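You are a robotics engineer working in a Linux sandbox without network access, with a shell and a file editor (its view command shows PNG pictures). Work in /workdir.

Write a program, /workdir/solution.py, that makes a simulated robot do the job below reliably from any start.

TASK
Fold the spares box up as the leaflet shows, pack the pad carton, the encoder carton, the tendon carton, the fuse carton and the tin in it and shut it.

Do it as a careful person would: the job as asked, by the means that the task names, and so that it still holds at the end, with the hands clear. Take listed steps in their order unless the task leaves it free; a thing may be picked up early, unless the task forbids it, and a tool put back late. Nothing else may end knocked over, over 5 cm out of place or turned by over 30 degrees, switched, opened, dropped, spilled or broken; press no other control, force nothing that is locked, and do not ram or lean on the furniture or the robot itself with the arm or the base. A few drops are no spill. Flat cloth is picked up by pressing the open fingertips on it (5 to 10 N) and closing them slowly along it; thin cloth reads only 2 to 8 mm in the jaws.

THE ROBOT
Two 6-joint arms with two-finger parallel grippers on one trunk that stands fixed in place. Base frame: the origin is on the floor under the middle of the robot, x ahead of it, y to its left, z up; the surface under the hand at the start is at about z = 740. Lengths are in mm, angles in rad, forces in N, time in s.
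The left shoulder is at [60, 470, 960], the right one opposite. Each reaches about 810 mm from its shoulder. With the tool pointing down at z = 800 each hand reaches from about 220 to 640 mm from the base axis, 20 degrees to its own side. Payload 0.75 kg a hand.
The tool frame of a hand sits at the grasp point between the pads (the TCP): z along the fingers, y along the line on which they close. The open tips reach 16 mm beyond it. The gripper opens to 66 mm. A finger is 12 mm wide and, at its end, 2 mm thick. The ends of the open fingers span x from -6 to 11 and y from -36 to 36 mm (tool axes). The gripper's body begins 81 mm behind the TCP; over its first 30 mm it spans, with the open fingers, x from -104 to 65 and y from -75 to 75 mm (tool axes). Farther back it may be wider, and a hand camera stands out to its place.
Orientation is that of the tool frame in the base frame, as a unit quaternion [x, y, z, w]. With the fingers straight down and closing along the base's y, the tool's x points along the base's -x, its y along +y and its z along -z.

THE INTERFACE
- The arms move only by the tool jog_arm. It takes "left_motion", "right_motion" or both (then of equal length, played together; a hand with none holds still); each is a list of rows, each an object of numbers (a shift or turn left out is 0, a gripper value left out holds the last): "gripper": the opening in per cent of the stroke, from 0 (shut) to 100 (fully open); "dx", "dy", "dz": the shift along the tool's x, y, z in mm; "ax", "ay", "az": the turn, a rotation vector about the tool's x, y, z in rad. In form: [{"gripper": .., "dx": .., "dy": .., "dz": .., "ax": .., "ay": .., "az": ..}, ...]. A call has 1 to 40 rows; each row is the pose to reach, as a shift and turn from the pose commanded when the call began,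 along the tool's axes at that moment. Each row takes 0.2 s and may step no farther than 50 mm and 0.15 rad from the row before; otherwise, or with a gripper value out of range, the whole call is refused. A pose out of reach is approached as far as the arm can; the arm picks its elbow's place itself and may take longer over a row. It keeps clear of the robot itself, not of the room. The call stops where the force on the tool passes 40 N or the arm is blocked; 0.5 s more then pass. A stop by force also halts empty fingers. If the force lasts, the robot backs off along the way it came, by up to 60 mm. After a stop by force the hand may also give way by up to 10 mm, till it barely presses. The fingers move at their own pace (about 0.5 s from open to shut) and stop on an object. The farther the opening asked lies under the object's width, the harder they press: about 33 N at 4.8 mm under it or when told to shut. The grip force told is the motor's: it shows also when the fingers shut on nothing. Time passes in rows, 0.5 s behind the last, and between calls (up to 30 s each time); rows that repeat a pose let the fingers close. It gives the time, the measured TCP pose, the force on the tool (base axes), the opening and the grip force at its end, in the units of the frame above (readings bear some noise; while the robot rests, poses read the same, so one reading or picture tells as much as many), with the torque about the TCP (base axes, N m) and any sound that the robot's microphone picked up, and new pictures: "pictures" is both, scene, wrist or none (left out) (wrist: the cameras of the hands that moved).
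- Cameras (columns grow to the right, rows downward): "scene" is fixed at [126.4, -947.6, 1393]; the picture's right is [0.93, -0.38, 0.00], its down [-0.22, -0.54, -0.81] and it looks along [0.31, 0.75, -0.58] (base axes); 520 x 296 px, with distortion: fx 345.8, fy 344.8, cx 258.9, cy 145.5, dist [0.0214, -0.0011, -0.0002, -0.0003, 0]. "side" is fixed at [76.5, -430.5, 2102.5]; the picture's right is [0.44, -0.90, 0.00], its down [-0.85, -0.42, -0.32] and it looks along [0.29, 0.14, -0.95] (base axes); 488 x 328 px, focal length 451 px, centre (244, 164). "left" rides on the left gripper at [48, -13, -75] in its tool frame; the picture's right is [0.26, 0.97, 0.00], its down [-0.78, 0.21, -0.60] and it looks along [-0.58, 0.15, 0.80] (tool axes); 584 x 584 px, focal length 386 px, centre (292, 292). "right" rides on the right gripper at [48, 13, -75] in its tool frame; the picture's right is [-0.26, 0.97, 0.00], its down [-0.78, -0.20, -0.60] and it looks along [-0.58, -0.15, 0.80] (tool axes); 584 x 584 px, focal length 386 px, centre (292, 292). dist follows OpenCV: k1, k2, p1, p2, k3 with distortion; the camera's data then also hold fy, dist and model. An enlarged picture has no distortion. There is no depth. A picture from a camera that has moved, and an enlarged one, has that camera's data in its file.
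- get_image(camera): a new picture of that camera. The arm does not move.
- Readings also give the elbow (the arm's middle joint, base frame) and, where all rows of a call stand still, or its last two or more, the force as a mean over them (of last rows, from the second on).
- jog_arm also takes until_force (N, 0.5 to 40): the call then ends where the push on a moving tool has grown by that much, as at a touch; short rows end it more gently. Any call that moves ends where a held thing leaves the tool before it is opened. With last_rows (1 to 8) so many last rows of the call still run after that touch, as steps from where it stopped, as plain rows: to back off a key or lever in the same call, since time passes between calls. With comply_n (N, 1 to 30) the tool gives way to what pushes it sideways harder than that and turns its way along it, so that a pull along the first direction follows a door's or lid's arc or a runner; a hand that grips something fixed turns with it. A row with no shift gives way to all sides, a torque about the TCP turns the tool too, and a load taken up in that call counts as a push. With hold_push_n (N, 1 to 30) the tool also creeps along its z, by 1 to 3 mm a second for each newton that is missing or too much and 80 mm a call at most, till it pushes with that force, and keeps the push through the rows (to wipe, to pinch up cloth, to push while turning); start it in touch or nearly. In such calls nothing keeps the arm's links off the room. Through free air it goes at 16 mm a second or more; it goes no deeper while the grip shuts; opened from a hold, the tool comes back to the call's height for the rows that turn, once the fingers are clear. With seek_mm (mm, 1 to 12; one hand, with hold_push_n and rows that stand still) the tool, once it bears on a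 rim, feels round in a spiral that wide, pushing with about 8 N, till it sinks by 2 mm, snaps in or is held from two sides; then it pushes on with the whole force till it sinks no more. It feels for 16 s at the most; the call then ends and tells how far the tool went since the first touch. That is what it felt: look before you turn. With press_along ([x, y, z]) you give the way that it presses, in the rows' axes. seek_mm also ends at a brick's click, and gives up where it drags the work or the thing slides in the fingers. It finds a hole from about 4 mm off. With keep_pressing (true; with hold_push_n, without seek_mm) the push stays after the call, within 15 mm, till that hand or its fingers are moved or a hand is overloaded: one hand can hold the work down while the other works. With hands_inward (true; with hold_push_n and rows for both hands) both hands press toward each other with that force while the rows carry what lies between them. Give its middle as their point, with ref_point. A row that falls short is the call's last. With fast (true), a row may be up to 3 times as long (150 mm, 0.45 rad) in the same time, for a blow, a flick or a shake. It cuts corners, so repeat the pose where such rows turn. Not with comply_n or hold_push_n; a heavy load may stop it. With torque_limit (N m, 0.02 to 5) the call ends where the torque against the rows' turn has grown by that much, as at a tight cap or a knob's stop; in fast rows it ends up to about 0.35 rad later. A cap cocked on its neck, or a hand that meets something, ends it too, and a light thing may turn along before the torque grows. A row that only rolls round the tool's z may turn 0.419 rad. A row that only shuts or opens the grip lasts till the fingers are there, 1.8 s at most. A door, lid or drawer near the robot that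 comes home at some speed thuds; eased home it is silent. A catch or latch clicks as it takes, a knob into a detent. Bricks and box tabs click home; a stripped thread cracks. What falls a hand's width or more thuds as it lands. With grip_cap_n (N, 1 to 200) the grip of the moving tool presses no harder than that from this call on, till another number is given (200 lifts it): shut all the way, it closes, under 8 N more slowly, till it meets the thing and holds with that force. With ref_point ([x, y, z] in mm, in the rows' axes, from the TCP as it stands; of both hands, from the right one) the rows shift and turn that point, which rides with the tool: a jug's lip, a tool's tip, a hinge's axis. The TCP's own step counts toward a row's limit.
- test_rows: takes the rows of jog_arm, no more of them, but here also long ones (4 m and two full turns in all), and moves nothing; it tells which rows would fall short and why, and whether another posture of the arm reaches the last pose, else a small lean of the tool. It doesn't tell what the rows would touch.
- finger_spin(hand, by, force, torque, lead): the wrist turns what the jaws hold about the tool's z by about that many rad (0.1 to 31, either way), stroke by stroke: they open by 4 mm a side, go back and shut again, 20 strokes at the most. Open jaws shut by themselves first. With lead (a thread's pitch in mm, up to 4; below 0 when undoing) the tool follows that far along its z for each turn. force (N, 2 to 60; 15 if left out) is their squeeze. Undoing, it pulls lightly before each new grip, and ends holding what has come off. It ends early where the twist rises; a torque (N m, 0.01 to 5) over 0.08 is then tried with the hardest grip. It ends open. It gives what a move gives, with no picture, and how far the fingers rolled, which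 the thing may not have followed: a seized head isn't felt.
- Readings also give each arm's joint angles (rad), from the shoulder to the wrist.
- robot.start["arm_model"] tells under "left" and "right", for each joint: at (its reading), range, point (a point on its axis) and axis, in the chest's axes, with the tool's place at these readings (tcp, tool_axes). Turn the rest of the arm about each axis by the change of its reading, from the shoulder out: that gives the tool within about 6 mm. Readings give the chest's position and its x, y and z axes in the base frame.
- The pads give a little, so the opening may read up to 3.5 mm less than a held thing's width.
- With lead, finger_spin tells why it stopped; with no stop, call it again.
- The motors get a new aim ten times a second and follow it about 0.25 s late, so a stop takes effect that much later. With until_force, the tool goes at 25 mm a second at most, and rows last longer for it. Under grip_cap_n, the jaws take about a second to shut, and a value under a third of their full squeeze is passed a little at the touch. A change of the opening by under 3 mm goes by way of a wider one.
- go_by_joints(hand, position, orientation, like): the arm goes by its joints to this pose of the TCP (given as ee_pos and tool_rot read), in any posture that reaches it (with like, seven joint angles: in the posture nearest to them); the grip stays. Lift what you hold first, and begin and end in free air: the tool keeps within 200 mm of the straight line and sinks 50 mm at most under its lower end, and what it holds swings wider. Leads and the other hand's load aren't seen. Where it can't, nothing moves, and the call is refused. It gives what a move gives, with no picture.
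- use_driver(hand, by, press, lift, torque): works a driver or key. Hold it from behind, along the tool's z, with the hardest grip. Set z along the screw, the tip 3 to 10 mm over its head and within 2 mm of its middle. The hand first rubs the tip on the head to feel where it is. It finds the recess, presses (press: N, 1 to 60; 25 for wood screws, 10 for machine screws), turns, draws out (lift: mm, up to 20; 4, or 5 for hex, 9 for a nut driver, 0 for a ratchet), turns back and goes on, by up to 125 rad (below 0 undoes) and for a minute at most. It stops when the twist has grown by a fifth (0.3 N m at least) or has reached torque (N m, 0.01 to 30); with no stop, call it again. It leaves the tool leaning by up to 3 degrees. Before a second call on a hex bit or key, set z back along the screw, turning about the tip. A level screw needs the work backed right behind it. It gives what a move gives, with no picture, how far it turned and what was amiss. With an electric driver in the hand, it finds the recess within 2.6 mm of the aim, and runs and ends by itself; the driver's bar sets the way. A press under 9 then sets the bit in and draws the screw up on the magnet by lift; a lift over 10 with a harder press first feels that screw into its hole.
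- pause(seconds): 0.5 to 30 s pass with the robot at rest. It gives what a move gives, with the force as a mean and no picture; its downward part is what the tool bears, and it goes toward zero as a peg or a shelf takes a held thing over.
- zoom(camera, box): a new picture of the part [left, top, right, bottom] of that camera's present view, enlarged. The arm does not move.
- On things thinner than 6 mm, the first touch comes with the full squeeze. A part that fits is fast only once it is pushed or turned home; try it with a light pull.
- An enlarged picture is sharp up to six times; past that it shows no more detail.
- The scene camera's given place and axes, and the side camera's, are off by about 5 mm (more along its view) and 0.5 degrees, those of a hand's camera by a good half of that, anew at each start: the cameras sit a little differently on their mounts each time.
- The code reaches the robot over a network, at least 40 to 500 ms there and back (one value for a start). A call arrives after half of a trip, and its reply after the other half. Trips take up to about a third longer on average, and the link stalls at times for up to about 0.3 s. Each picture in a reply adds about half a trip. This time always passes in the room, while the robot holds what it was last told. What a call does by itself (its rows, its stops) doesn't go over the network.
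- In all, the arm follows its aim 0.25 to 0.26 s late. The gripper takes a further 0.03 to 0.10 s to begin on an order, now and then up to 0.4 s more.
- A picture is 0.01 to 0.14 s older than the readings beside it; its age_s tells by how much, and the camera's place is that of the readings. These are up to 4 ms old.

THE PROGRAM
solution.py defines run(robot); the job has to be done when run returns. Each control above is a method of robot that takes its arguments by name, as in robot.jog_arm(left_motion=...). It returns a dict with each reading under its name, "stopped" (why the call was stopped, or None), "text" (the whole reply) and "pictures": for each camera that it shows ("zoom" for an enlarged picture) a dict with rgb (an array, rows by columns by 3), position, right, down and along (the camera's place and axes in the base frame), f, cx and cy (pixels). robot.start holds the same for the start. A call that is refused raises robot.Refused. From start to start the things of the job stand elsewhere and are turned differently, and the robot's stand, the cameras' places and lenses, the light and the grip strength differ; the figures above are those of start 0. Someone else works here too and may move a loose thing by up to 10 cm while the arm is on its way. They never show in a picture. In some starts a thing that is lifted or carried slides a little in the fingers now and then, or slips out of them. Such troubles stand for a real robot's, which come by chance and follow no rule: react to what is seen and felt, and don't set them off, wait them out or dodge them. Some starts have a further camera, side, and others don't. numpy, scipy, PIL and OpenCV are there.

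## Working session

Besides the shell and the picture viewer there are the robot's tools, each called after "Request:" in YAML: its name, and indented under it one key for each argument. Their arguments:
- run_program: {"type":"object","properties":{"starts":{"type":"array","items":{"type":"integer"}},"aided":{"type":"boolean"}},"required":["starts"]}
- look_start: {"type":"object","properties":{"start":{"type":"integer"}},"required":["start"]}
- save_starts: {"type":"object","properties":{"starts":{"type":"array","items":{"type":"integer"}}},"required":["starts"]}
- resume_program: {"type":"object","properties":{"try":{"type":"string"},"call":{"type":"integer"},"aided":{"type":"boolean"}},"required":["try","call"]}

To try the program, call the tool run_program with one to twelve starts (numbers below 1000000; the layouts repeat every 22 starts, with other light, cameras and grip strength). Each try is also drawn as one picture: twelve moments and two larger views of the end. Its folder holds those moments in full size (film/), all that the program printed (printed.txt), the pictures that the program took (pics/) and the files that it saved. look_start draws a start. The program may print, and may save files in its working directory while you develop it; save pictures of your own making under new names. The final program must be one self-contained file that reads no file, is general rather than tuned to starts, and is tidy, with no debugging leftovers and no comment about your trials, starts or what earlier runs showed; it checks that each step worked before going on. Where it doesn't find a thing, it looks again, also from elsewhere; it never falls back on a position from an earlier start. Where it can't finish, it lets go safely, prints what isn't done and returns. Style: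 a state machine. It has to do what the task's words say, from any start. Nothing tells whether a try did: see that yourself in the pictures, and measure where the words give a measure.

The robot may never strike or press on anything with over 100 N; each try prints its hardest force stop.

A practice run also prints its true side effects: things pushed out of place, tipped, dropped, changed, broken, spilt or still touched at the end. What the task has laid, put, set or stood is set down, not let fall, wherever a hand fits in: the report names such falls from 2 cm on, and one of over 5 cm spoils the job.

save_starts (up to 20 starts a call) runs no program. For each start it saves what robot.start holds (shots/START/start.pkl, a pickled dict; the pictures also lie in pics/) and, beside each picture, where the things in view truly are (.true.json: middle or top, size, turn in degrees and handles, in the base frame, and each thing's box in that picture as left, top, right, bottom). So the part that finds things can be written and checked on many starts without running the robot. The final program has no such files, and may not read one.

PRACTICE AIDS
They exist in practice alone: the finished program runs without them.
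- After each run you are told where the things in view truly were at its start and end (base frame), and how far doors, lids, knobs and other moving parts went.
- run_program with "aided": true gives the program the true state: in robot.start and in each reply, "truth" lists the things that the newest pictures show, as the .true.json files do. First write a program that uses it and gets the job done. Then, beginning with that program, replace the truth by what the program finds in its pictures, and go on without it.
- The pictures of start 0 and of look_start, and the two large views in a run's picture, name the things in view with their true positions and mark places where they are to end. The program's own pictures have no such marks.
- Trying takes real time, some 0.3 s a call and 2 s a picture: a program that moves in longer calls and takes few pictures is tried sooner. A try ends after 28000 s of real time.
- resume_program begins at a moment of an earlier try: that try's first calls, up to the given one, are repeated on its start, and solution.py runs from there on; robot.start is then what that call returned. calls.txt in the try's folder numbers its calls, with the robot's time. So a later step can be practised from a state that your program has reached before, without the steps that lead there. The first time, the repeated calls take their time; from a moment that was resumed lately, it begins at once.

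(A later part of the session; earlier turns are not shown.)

```bash
cd /workdir && ls && wc -l src/*
```

```text
b
build.py
ex
old
out
pics
runs
shots
solution.py
src
start0
tools
    97 src/a_geom.py
   320 src/b_arm.py
    98 src/c_box.py
   353 src/d_vision.py
   111 src/e_table.py
   211 src/f_rig.py
   551 src/g_moves.py
   189 src/h_carry.py
   272 src/i_job.py
   116 src/z_dev.py
  2318 total
```

```bash
cd /workdir && cat src/g_moves.py
```

```text
# ---------------------------------------------------------------- working the card

ROLLS = (0.0, np.pi)
HINGE = vec(-85.5, 52.3)        # (y, z) of the lid's crease when the back wall stands


class Stance:
    """How a hand stands across a crease of the blank: where along it, and which way round.

    Places are (y, z) in the crease's frame: outward from the crease, and up from the table.
    """

    def __init__(self, tracker, crease, arm, station, roll):
        self.tracker, self.crease, self.arm, self.station, self.roll = tracker, crease, arm, station, roll

    @property
    def frame(self):
        return self.tracker.box @ crease_frame(self.crease, self.station)

    def point(self, y, z):
        return carry(self.frame, (0, y, z))

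    def way(self, y, z):
        return self.frame[:3, :3] @ (0, y, z)

    def pose(self, y, z, lean=0.0, offset=0.0):
        """The hand leaning inward by `lean`, its middle `offset` outward of (y, z) along the jaws' line."""
        hand = hand_pose((0, y, z), vec(0, sind(lean), -cosd(lean)), Y)
        return self.frame @ shifted(hand, hand[:3, 1] * offset) @ turn(Z, self.roll)

    def holding(self, reach, **angles):
        """The hand shut on the panel, its tips `reach` from the crease, when the creases are at these angles."""
        _, point, way, _ = PANELS[self.crease]
        hand = hand_pose(point + way * reach + np.abs(HINGES[self.crease]) * self.station, -way, -Z)
        return folded(angles, self.tracker.box)[self.crease] @ hand @ turn(Z, self.roll)


def on_panel(name, reach, below=0.0, **angles):
    """(y, z) in the box frame of a point on the outer face of a panel on the box's middle line."""
    _, point, way, _ = PANELS[name]
    return carry(folded(angles)[name], point + way * reach - Z * (CARD / 2 + below))[1:]


def direction(degrees):
    return vec(cosd(degrees), sind(degrees))


def slope(way):
    return np.degrees(np.arctan2(way[1], way[0]))


class Folding(Rig):
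    """The moves that fold the blank. Each tells the tracker what it should have brought about."""

    def easiest(self, plans):
        """Of (choice, arm, poses, extra cost), the choice whose poses come most easily and with most room."""
        obstacles = {arm: self.obstacles(arm, planning=True) for arm in (self.left, self.right)}
        best, least = None, np.inf
        for choice, arm, poses, cost in plans:
            cost += arm.strain(poses)
            if cost < least:
                cost += cramp(min(gap(hand, BODY, obstacles[arm]) for hand in poses))
                best, least = (choice, cost) if cost < least else (best, least)
        if best is None:
            raise Trouble("no hand can reach the work")
        return best

    def stances(self, crease, arms=None):
        """The ways to stand across a crease, each with the cost of being off its middle."""
        middle, offs = {"side": (0, (18, 36, 52, 66)), "wing": (-235, (10, 20))}.get(crease[0], (0, ()))
        for arm in arms or (self.right, self.left):
            for off, roll in itertools.product([0] + [off * sign for off in offs for sign in (1, -1)], ROLLS):
                yield Stance(self.tracker, crease, arm, middle + off, roll), (off / 25) ** 2

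    def stance(self, crease, plan, arms=None):
        """The stance in which the poses plan(stance) come most easily."""
        stance = self.easiest((each, each.arm, plan(each), cost) for each, cost in self.stances(crease, arms))
        self.make_way(stance.arm)
        return stance

    def expect(self, crease, top, spread=6.0):
        """A crease that is held at an angle for some seconds springs back to a good half of it."""
        self.tracker.expect(crease, max(self.angle(crease), 0.57 * top), spread)

    # ---- holding the blank down

    def leaning(self, point, toward, lean, roll):
        """A hand at a point of the box frame, its body leaning `toward`, its jaws' line across that."""
        along = -Z * cosd(lean) - toward * sind(lean)
        return self.tracker.box @ hand_pose(vec(*point), along, np.cross(along, toward)) @ turn(Z, roll)

    def hold(self, arm, y, lean, force):
        """Pins the blank to the table with shut fingers, on its middle line."""
        def at(lift, roll):
            return self.leaning((0, y, CARD + 5 * sind(lean) + lift), Y * np.sign(y), lean, roll)

        roll = self.easiest((roll, arm, [at(85, roll), at(0, roll)], 0) for roll in ROLLS)
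        self.make_way(arm)
        self.fly(arm, at(85, roll), 0)
        self.move(arm, [at(10, roll)], speed=90)
        self.settle(arm, 2.5)
        arm.busy = True
        self.follow(arm, [(at(lift, roll), 0, -Z * force * share)
                          for lift, share in ((6, 0), (3, 0), (1, 0), (0, 0.3), (0, 0.7), (0, 1))])

    def unhold(self, arm):
        if arm.busy:
            here = arm.pose
            self.follow(arm, [(shifted(here, Z * lift), arm.opening, -Z * force) for lift, force in ((0, 3), (1, 0), (4, 0))])
            self.lift(arm, 80)
            arm.busy = False

    # ---- raising a panel

    def tip_up(self, creases, arms=None):
        """Pinches a nearly flat panel between a finger on its parent and one on the table, and tilts the hand.

        Of several panels that are alike, it takes the handiest.
        """
        width, angle = breadth(creases[0]), max(self.angle(creases[0]), 0)
        first, cap = (-3.2, 11) if angle < 4 else (0, 9)
        inset = min(20, 62 - width * cosd(angle) - 0.087 * width * sind(angle))
        span = min(STROKE, inset + width * cosd(angle) + 0.087 * width * sind(angle) + 4)
        stance, top = self.easiest(
            ((s, top), s.arm, [s.pose(20, 78), s.pose(22, 2, first), s.pose(-inset, 4, top, 28)], cost + (44 - top) / 2)
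            for crease in creases for s, cost in self.stances(crease, arms) for top in range(44, 19, -3))
        arm, crease = stance.arm, stance.crease
        self.make_way(arm)

        def pinned(tilt, opening, lift=0.0, push=0.0, pull=0.0, told=None):
            hand = stance.pose(-inset, CARD + lift + 2 * max(0, sind(tilt)), tilt, opening / 2)
            return hand, opening if told is None else told, stance.way(-pull, -push), stance.point(-inset, CARD)

        self.approach(arm, lambda: pinned(0, span, 75)[0], span)
        self.tracker.expect(crease, angle + 18, 12)
        self.move(arm, [pinned(first, span, 10)[0]])
        self.settle(arm)
        self.follow(arm, [pinned(first, span, lift, push) for lift, push in ((6, 0), (3, 0), (1.5, 0), (0.5, 3), (0.5, 6))])
        force = np.clip(6 + 29 - arm.force, 8, 14)
        self.follow(arm, [pinned(first, span - less, 0.5, force, told=span - 9) for less in (2, 4, 4)], grip_cap_n=cap)
        force = np.clip(force + 31 - arm.force, 8, 14)
        inset = arm.width / 2 - (np.linalg.inv(stance.frame) @ arm.pose)[1, 3]
        edges = (inset, 0) + width * direction(np.arange(150.0)).T
        height = max(0, width * sind(angle) - 2)
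        spans = np.sqrt(np.maximum((edges ** 2).sum(axis=1) - height ** 2, 1))
        tilts = np.r_[first + np.cumsum([0.5, 0.5, 0.7, 1, 1.5, 2]), np.arange(first + 9, top, 3), [top] * 12]
        openings = np.interp(np.r_[0, tilts], slope(edges.T) - slope((spans, height)), spans)
        openings = openings[1:] - openings[0] + arm.width
        told = min(openings[-1], np.sqrt(width ** 2 - height ** 2)) - 6
        steps = [pinned(tilt, opening, 0, force, 2.5, told) for tilt, opening in zip(tilts, openings)]
        self.follow(arm, steps[:8])
        self.follow(arm, steps[8:], grip_cap_n=7)
        held, wide = arm.width, min(STROKE, arm.width + (8 if angle < 20 else 25))
        self.follow(arm, [pinned(top, held, 0, force / 3, told=held + 4), pinned(top, held, 1, force / 6, told=held + 4),
                          pinned(top, held + 4, 3, 0), pinned(top, wide, 8, 0), pinned(0.8 * top, wide, 20, 0)])
        self.move(arm, [pinned(top / 2, STROKE, 55)[0], pinned(0, STROKE, 75)[0]], STROKE, grip_cap_n=200)
        self.tracker.loosen(5)
        return arm

    def clamp(self, stance):
        """Shuts the jaws on a partly raised panel, which stands up in them; gives the tips' reach from the crease."""
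        arm, width = stance.arm, breadth(stance.crease)

        def beside(z):
            return stance.pose(max(width * cosd(self.angle(stance.crease)), 0) + 7, z, 0, -STROKE / 2)

        self.approach(arm, lambda: beside(80), STROKE)
        start = min(self.angle(stance.crease), 85)
        depth = min(width * sind(start) - 2, 30)
        self.tracker.expect(stance.crease, max(start, 45), 20)
        self.move(arm, [beside(width * sind(start) - depth + 12)])
        self.settle(arm, 2.5)
        self.move(arm, [beside(width * sind(start) - depth + 2)], speed=30)
        steps = []
        for angle in np.r_[start, start, np.arange(start + 2, 50, 4), [a for a in (55, 62, 70, 80) if a > start], 90, 90, 90]:
            opening = max((depth * cosd(angle) + CARD) / sind(angle) - 0.087 * depth * (angle < 80), CARD)
            hand = stance.pose(width * cosd(angle) + CARD / 2, width * sind(angle) - depth + CARD, 0, -opening / 2)
            steps.append((hand, opening if angle < 80 else 0))
        self.follow(arm, steps, grip_cap_n=200)
        self.check_card(arm)
        return width - depth

    def check_card(self, arm):
        if arm.width > 5:
            self.grip(arm, 0)
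        if not 0.7 < arm.width < 5.5:
            raise Trouble(f"the {arm.name} hand has not got the card")

    def let_go(self, arm, opening=55):
        self.grip(arm, opening)
        self.lift(arm, 62)
        self.tracker.loosen(8)

    def stand(self, crease, most):
        """Takes a partly raised panel in the jaws and folds it over, to `most` degrees if the arm can."""
        def arc(stance, angles, reach=breadth(crease) - 16):
            return [stance.pose(reach * cosd(a), CARD / 2 + reach * sind(a), a - 90) for a in angles]

        stance, top = self.easiest(((s, top), s.arm, [s.pose(25, 80), s.pose(25, 4)] + arc(s, (90, top)), cost + (most - top) / 4)
                                   for s, cost in self.stances(crease) for top in range(most, 99, -10))
        self.make_way(stance.arm)
        reach = self.clamp(stance)
        self.move(stance.arm, arc(stance, np.linspace(90, top, 8), reach), spin=0.35, free=False)
        self.call("pause", seconds=3)
        self.move(stance.arm, arc(stance, np.linspace(top, 85, 8), reach), spin=0.5, free=False)
        self.let_go(stance.arm)
        self.tracker.expect(crease, 0.57 * top, 6)
        return stance.arm

    def overfold(self, crease, top):
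        """Pins the parent with one finger and pushes the raised panel far over with the other."""
        width, start, reach, force = breadth(crease), self.angle(crease), 23, 6
        inset = min(width - 5, 60 - width * cosd(start))

        def tilt_for(angle):
            return slope((inset, -2) + reach * direction(angle) + CARD / 2 * direction(angle - 90))

        def opening_for(angle, tilt):
            along, jaws, up = direction(angle), direction(tilt), direction(tilt + 90)
            root = (inset, -CARD / 2 - 2 * sind(tilt)) + CARD / 2 * direction(angle - 90)
            edge = root + width * along
            touch = root + along * (np.clip(-(root @ up) / (along @ up), 0, width) if along @ up > 0.05 else width)
            return max(edge @ jaws - 0.087 * max(0, edge @ up), touch @ jaws)

        def pinned(tilt, opening, lift=0.0, push=force, bear=0.0):
            hand = stance.pose(-inset, CARD + lift + 2 * sind(tilt), tilt, opening / 2)
            return hand, opening, -Z * (push + bear), stance.point(opening * cosd(tilt) * bear / (force + bear) - inset, CARD)

        first = max([0] + [tilt for tilt in np.arange(0, tilt_for(100)) if opening_for(start, tilt) < 60])
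        angles = np.linspace(start, top, 14)
        tilts = [first + (tilt_for(angle) - first) * min(1, i / 9) for i, angle in enumerate(angles)]
        stance = self.stance(crease, lambda s: [s.pose(-inset, 82, first, 33)] + [s.pose(-inset, 3, t, 20) for t in tilts[::3]])
        arm = stance.arm
        self.approach(arm, lambda: pinned(first, STROKE, 80)[0], STROKE)
        self.expect(crease, top)
        self.move(arm, [pinned(first, STROKE, 55)[0], pinned(first, STROKE, 10)[0]], speed=70)
        self.settle(arm, 2.5)
        landing = [pinned(first, STROKE, lift, force * share) for lift, share in ((6, 0), (3, 0), (1, 0), (0, 0.5), (0, 1))]
        there = [pinned(tilt, opening_for(a, tilt), bear=max(0, -5 * cosd(a))) for a, tilt in zip(angles, tilts)]
        back = [pinned(tilt, opening_for(a, tilt) + 1) for a, tilt in zip(angles[::-2], tilts[::-2])]
        self.follow(arm, landing + [pinned(first, 62.5)] + there + there[-1:] * 15)
        self.follow(arm, back + landing[::-1])
        self.move(arm, [pinned(first, STROKE, 80)[0]])
        self.tracker.loosen(10)
        return arm

    def slide(self, place):
        """Draws the blank toward a place, by one of its raised sides."""
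        def drawn(hand, share):
            return blend(hand, on_table(place) @ np.linalg.inv(self.tracker.box) @ hand, share)

        stance, share = self.easiest(
            ((s, share), s.arm, [s.pose(20, 80)] + [drawn(s.pose(0, 22), k * share) for k in (0, 0.5, 1)], cost + 12 * (1 - share))
            for side in SIDES if self.angle(side) > 40 for s, cost in self.stances(side) for share in (1, 0.6, 0.3))
        arm, angle = stance.arm, self.angle(stance.crease)
        self.make_way(arm)
        self.clamp(stance)
        hand = arm.aimed
        box = drawn(hand, share) @ np.linalg.inv(hand) @ self.tracker.box
        self.tracker.loosen(apart(box, self.tracker.box)[0] / 2)
        self.move(arm, [drawn(hand, share)], speed=70, spin=0.25, free=False)
        self.settle(arm, 3)
        self.tracker.reset(Tracker.PLACE, (*box[:2, 3], np.arctan2(box[1, 0], box[0, 0])), (8, 8, 0.05))
        self.let_go(arm)
        self.tracker.expect(stance.crease, max(angle, 50), 4)
        return arm

    # ---- the ears and the front wall

    def fold_ear(self, arm, ear):
        """Takes an ear from above and turns it far in, round its upright crease."""
        _, side, end = ear
        top, start = 150, max(self.angle(ear), 0)

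        def at(angle, z, out, pitch, roll):
            hand = hand_pose(((81.4 + out) * side, 127.2 * end, z), vec(0, end * sind(pitch), -cosd(pitch)), X)
            hinge = turn(Z, np.radians(angle) * side * end, vec(81.4 * side, 83.2 * end, 0))
            return self.tracker.box @ hinge @ hand @ turn(Z, roll)

        way = self.easiest((way, arm, [at(start, 85, 0, *way)] + [at(a, 32, 0, *way) for a in np.linspace(start, top, 5)],
                            abs(way[0] - 5) / 8) for way in itertools.product((5, -5, 12, -12, 20, -20), ROLLS))
        splay = 42 * cosd(self.angle(("side", side))) * cosd(start)
        self.approach(arm, lambda: at(start, 85, splay, *way), 45)
        self.tracker.expect(ear, max(start, 45), 30)
< truncated lines 285-289 >
...0, free=False)
        self.call("pause", seconds=3)
        self.move(arm, [at(a, 32, 0, *way) for a in np.linspace(top, 90, 5)], speed=50, free=False)
        self.let_go(arm, 25)
        self.tracker.expect(ear, 0.565 * top, 5)
        self.tracker.expect(("side", side), self.angle(("side", side)), 2)

    def lift_front(self):
        """Takes the tipped-up inner wall in the jaws, creases it, and draws the front wall upright by it."""
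        arm, width, lean = self.left, breadth("inner"), 25
        stance = self.stance("inner", lambda s: [s.pose(50, 78, -lean), s.pose(40, 2, -lean), s.holding(34, inner=80),
                                                 s.holding(34, front=45, inner=40), s.holding(34, front=86, inner=5)], [arm])

        def depth():
            return min(24, (width * sind(self.angle("inner")) + 0.25) / cosd(lean))

        def opening_for(angle):
            return deep * np.tan(np.radians(90 - lean - angle)) + CARD * sind(lean + angle)

        def under(angle, opening, out=0.0, lift=0.0):
            tip = (out, lift + CARD / 2) + width * direction(angle) - deep * direction(90 - lean) + CARD / 2 * direction(-lean)
            return stance.pose(*tip, -lean, -opening / 2)

        start, deep = min(self.angle("inner"), 60), depth()
        self.approach(arm, lambda: under(start, 40, 14, 75), 50)
        start, deep = min(self.angle("inner"), 60), depth()
        wide, out = min(STROKE, opening_for(start) + 20), deep * sind(lean) + 6
        self.tracker.expect("inner", 33, 15)
        self.move(arm, [under(start, wide, out, 14)], wide)
        self.settle(arm, 2.5)
        self.move(arm, [under(start, wide, out, 3), under(start, wide, 2, 2)], speed=30)
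        openings = np.linspace(wide, opening_for(start), 4)[1:]
        self.follow(arm, [(under(start, opening, 0, -0.5), opening) for opening in openings]
                    + [(under(start, openings[-1], 0, -0.5), 0)] * 2, grip_cap_n=10)
        self.follow(arm, [(under(a, opening_for(a)), 0) for a in np.r_[np.linspace(start, 90 - lean, 10)[1:], [90 - lean] * 3]],
                    grip_cap_n=200)
        self.check_card(arm)
        self.tracker.expect("front", 40, 12)
        self.move(arm, [stance.holding(width - deep, inner=a) for a in (72, 80)], spin=0.4, free=False)
        self.move(arm, [stance.holding(width - deep, front=86 * k, inner=80 - 75 * k)
                        for k in (0.05, 0.1, 0.2, 0.3, 0.45, 0.6, 0.8, 1)], speed=30, spin=0.3, free=False)
        self.call("pause", seconds=2)
        self.grip(arm, 40)
        self.move(arm, [shifted(arm.aimed, stance.way(35, 35))])
        self.tracker.loosen(4)

    def roll_front(self):
        """Rolls the inner wall over and down between the left jaws; the right hand presses its tabs home."""
        arm, most = self.left, 46

        def straddle(stance, front, curl):
            rim = np.interp(front + curl, [225, 270], [8, 75])
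            reach = np.interp(curl, [50, 100], [32, 37])
            inner = on_panel("inner", reach, front=front, rim=rim, inner=curl - rim) - (86.6, 0)
            outer = vec(CARD / 2 + 23 * cosd(front) / sind(max(front, 10)), 24)
            lean = np.clip(-slope(outer - inner), 0, most)
            opening = min(STROKE, (outer - inner) @ direction(-lean) if lean < most else (inner - outer)[1] / sind(most))
            return stance.pose(*inner, -lean, opening / 2), opening

        def squeeze(stance, z, opening, pitch, lean=0.0):
            aside = turn(stance.way(1, 0), np.radians(pitch), stance.point(0, z))
            return aside @ stance.pose(CARD / 2, z, -lean, -opening / 2)

        def now():
            return self.angle("front"), self.angle("rim") + self.angle("inner")

        def outside(stance, distance):
            hand = straddle(stance, now()[0] - 14, now()[1] - 10)[0]
            return shifted(hand, (Z - hand[:3, 2]) * distance)

        stances = [Stance(self.tracker, "front", arm, station, 0) for station in (20, 12, 4)]
        stance, pitch = self.easiest(((s, pitch), arm, [outside(s, 28), straddle(s, 86, 130)[0], squeeze(s, 9, 10, pitch)],
                                      (20 - s.station) / 4 + (20 - pitch) / 2) for s in stances for pitch in (20, 16, 12))
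        self.approach(arm, lambda: outside(stance, 28), STROKE)
        front, curl = now()
        self.move(arm, [outside(stance, 0)], speed=70)
        for crease, angle, spread in (("front", 60, 20), ("rim", 25, 20), ("inner", 65, 25)):
            self.tracker.expect(crease, angle, spread)
        curl = np.clip(curl, 42, 100)
        self.follow(arm, [straddle(stance, angle, curl) for angle in np.linspace(front - 8, 80, 9)])
        force = self.steer(arm, [straddle(stance, np.interp(c, [40, 70, 115, 130], [80, 83, 84, 87]), c)
                                 for c in np.r_[np.arange(curl + 4, 110, 6), np.arange(110, 131, 4)]], 7)
        arm.busy = True
        self.unhold(self.right)
        self.rest(self.right)
        self.steer(arm, [straddle(stance, 89, c) for c in np.linspace(134, 150, 4)], 6, force * (0.3, 0.3, 1))
        self.follow(arm, [(squeeze(stance, z, opening, pitch * share), opening, -Z * 2) for z, opening, share in (
            (20, 29, 0.15), (17, 26, 0.3), (14, 24, 0.5), (12, 22, 0.7), (11, 18, 0.85), (10, 14, 1))])
        self.follow(arm, [(squeeze(stance, 9, 10, pitch), 7, -Z * 2)] * 5, grip_cap_n=20)
        self.grip(arm, 7, grip_cap_n=5)
        self.press_rim()
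        self.follow(arm, [(squeeze(stance, 14 + 8 * k, 16 + 50 * k, pitch * (1 - k), 8 * k), 16 + 50 * k)
                          for k in (0, 0.2, 0.4, 0.6, 0.8, 1, 1)], grip_cap_n=200)
        self.move(arm, [shifted(arm.aimed, stance.way(*way)) for way in ((3, 25), (30, 90))], speed=80)
        arm.busy = False
        self.tracker.loosen(8)

    def press_rim(self):
        arm, clicks = self.right, self.clicks

        def at(y, z, x, lean, roll):
            return self.leaning((x - max(z - 72, 0) / 2, y, z), -X, lean, roll)

        way = self.easiest((way, arm, [at(81, z, *way) for z in (107, 54, 30)], (25 - way[1]) / 8 + abs(way[0] + 55) / 20)
                           for way in itertools.product((-66, -55, -45, -35), (25, 21, 17, 13), (-np.pi / 2, np.pi / 2)))
        self.fly(arm, at(81, 107, *way), 0)
        for y in (81, 78, 84, 75):
            self.move(arm, [at(y, 68, *way)], speed=60)
            self.settle(arm)
            self.follow(arm, [(at(y, z, *way), 0) for z in (62, 59, 57)])
            for force in (6, 11, 15):
                if self.clicks < clicks + 2 and arm.pose[2, 3] > TABLE + 49:
                    self.follow(arm, [(at(y, 54, *way), 0, -Z * force)] * 4)
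            self.follow(arm, [(at(y, z, *way), 0) for z in (56, 60, 66)])
            if self.clicks >= clicks + 2:
                break
        self.move(arm, [at(81, 110, *way)])
        self.rest(arm)
        if self.clicks >= clicks + 2:
            self.tracker.lock(TRAY)

    # ---- the lid

    def elevation(self):
        """The angle at which the lid's far crease stands over the table, seen from the back wall's foot."""
        y, z = on_panel("lid", breadth("lid"), -CARD / 2, back=self.angle("back"), lid=self.angle("lid"))
        return slope((-86.7 - y, z - CARD / 2))

    def raise_back(self):
        """Creases the back wall by swinging the lid up on its flap; it sags again when let go."""
        left, right = self.left, self.right
        wall = self.stance("front", lambda s: [s.pose(-3.4, 90), s.pose(-3.4, 33)], [left])
        self.approach(left, lambda: wall.pose(-3.4, 90), 36)
        self.move(left, [wall.pose(-3.4, 35)])
        self.grip(left, 0)
        left.busy = True
        low, bend = self.elevation(), np.clip(self.angle("flap") + 5, 60, 75)
        up = [(back, bend - 0.3 * back) for back in np.linspace(low, 70, 8)]
        flap = self.stance("flap", lambda s: [s.holding(22, back=b, flap=f) for b, f in up[::3] + up[-1:]], [right])

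        def before(distance):
            return flap.holding(22 + distance, back=low, flap=bend)

        self.approach(right, lambda: before(55), 30)
        self.tracker.expect("back", 22, 10)
        self.move(right, [before(0)], speed=70)
        self.grip(right, 0)
        self.check_card(right)
        self.move(right, [flap.holding(22, back=b, flap=f) for b, f in up], speed=70, free=False)
        self.call("pause", seconds=2)
        self.move(right, [flap.holding(22, back=b, flap=f) for b, f in ((55, 52), (40, 58), (26, 60))], speed=70, free=False)
        self.grip(right, 50)
        self.move(right, [flap.holding(75, back=26, flap=60)])
        self.let_go(left, 36)
        left.busy = False
        self.tracker.expect("lid", 2, 3)
        self.tracker.expect("flap", 60, 4)

    @staticmethod
    def upper_finger(stance, point, lean, opening=STROKE):
        """The hand behind the box, its upper finger at a point (y, z) of the box frame."""
        return stance.pose(-86.7 - point[0], point[1], -lean, opening / 2), opening

    def on_lid(self, stance, lid, back=90, reach=55, off=0.0):
        """The hand with one finger on the lid and the other behind the back wall."""
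        lean = np.interp(back + lid - 90, [30, 57, 85], [50, 41, 14])
        return self.upper_finger(stance, on_panel("lid", reach, off, back=back, lid=lid), lean)[0]

    def lift_lid(self):
        """Brings the lid up and well over with the right hand, while the left keeps the box from sliding away."""
        left, right = self.left, self.right
        wall = self.stance("front", lambda s: [s.pose(25, 80, -40), s.pose(4, 40, -40)], [left])
        self.approach(left, lambda: wall.pose(25, 80, -40), 0)
        self.move(left, [wall.pose(15, 42, -40), wall.pose(4, 40, -40)], speed=50)
        left.busy = True

        def under(stance, back, below=0.0):
            lean = np.interp(back, [15, 40], [42, 50])
            end = on_panel("lid", breadth("lid"), back=back)
            point = end + 20 * direction(lean - 90) - (11 + below) * direction(lean)
            return self.upper_finger(stance, point, lean, np.interp(back, [35, 70], [0, STROKE]))

        start, back, lid = self.elevation(), self.angle("back"), self.angle("lid")
        shovel = np.linspace(start, 86, 24) if start < 55 else []
        stance = self.stance("back", lambda s: [under(s, angle)[0] for angle in shovel[::8]]
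                             + [self.on_lid(s, angle) for angle in (0, 57, 85)], [right])
        if len(shovel):
            self.approach(right, lambda: shifted(under(stance, self.elevation(), 12)[0], stance.way(35, 50)), 0)
            self.move(right, [under(stance, self.elevation(), 12)[0]])
            path = [self.on_lid(stance, 0, 88, 120, 4), self.on_lid(stance, 0, 90, 53, 2)]
            lid = 0
        else:
            self.approach(right, lambda: self.on_lid(stance, lid, back, 75, 30), STROKE)
            path = [self.on_lid(stance, lid, back, 55, 6), self.on_lid(stance, lid - 10, 88)]
        self.tracker.expect("back", 50, 25)
        self.tracker.expect("lid", 30, 20)
        right.busy = True
        if len(shovel):
            self.follow(right, [under(stance, angle) for angle in shovel])
        self.move(right, path, speed=60, free=False)
        self.move(right, [self.on_lid(stance, angle) for angle in np.linspace(min(lid, 50), 57, 8)], speed=30, free=False)
        self.move(left, [wall.pose(45, 60, -40), wall.pose(55, 150, -40)])
        left.busy = False
        self.tracker.expect("back", 90, 1.5)
        self.tracker.expect("lid", 54, 5)
        self.tracker.expect("flap", min(self.angle("flap"), 66), 4)
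        self.tracker.loosen(6)

    def tuck_flap(self):
        """Pushes the flap in with the left fingers, shut, while the right hand brings the lid down."""
        left, right, lean, reach = self.left, self.right, -42, 24

        def touching(stance, lid, flap, off=0.0):
            y, z = on_panel("flap", reach, off + 1.5, back=90, lid=lid, flap=flap)
            return stance.pose(y - 86.6, z, lean)

        def pushing(lid, flap, force):
            point = on_panel("flap", reach, back=90, lid=lid, flap=flap)
            return touching(stance, lid, flap), 0, stance.way(*unit(HINGE - point)) * force

        def now():
            return self.angle("back") + self.angle("lid") - 90, self.angle("flap")

        hinge = min((each for each, _ in self.stances("back", [right])), key=lambda s: apart(self.on_lid(s, 57), right.pose)[1])
        stance = self.stance("front", lambda s: [touching(s, 54, 60, 35), touching(s, 62, 116), touching(s, 80, 116)], [left])
        if now()[0] > 66:
            self.move(right, [self.on_lid(hinge, angle) for angle in (75, 66, 57)], speed=30, spin=0.3, free=False)
            for crease, angle, spread in (("back", 88, 2), ("lid", 59, 5), ("flap", 60, 6)):
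                self.tracker.expect(crease, angle, spread)
            self.inspect(left)
        self.approach(left, lambda: touching(stance, *now(), 35), 0)
        lid, flap = now()
        self.move(left, [touching(stance, lid, flap, 10)], speed=60)
        self.settle(left)
        self.tracker.expect("back", 70, 20)
        self.tracker.expect("lid", 65, 25)
        self.move(left, [touching(stance, lid, flap), touching(stance, lid + 5, flap + 3)], speed=25, free=False)
        self.follow(left, [pushing(lid + 6, a, np.interp(a, [flap, 110], [0.5, 3.5])) for a in np.linspace(flap + 6, 116, 14)])
        force = -Z * 2
        for angle in np.arange(78, lid + 7, -2.9)[::-1]:
            self.follow(left, [pushing(angle - less, 116, np.interp(angle, [62, 76], [3.5, 2.5])) for less in (1.4, 0)])
            force = self.steer(right, [(self.on_lid(hinge, angle), STROKE)] * 2, 8, force)
        self.steer(right, [(self.on_lid(hinge, angle), STROKE) for angle in (80, 81, 82, 82)], 8, force)
        self.move(left, [shifted(left.pose, stance.way(25, 14))], speed=25, free=False)
        self.move(left, [stance.pose(35, 130, lean)])
        self.tracker.loosen(5)
        for crease, angle, spread in (("back", 89, 2), ("lid", 83, 4), ("flap", 95, 22)):
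            self.tracker.expect(crease, angle, spread)

    def press_lid(self):
        """Presses the lid's front down, and takes both hands off."""
        left, right = self.left, self.right
        stance = self.stance("front", lambda s: [s.pose(-37, 115, -10), s.pose(-37, 53, -10)], [left])
        self.fly(left, stance.pose(-37, 115, -10), 0)
        self.move(left, [stance.pose(-37, 58, -10)], speed=40, free=False)
        self.follow(left, [(stance.pose(-37, 53.5, -10), 0, -Z * force) for force in (0, 1) + (2.5,) * 16])
        left.busy = True
        if right.busy:
            self.move(right, [shifted(right.pose, stance.way(-0.6 * d, d)) for d in (8, 40, 95)])
            right.busy = False
        self.unhold(left)
        for crease, angle, spread in (("back", 89.5, 3), ("lid", 92, 6), ("flap", 89, 3)):
            self.tracker.expect(crease, angle, spread)
```

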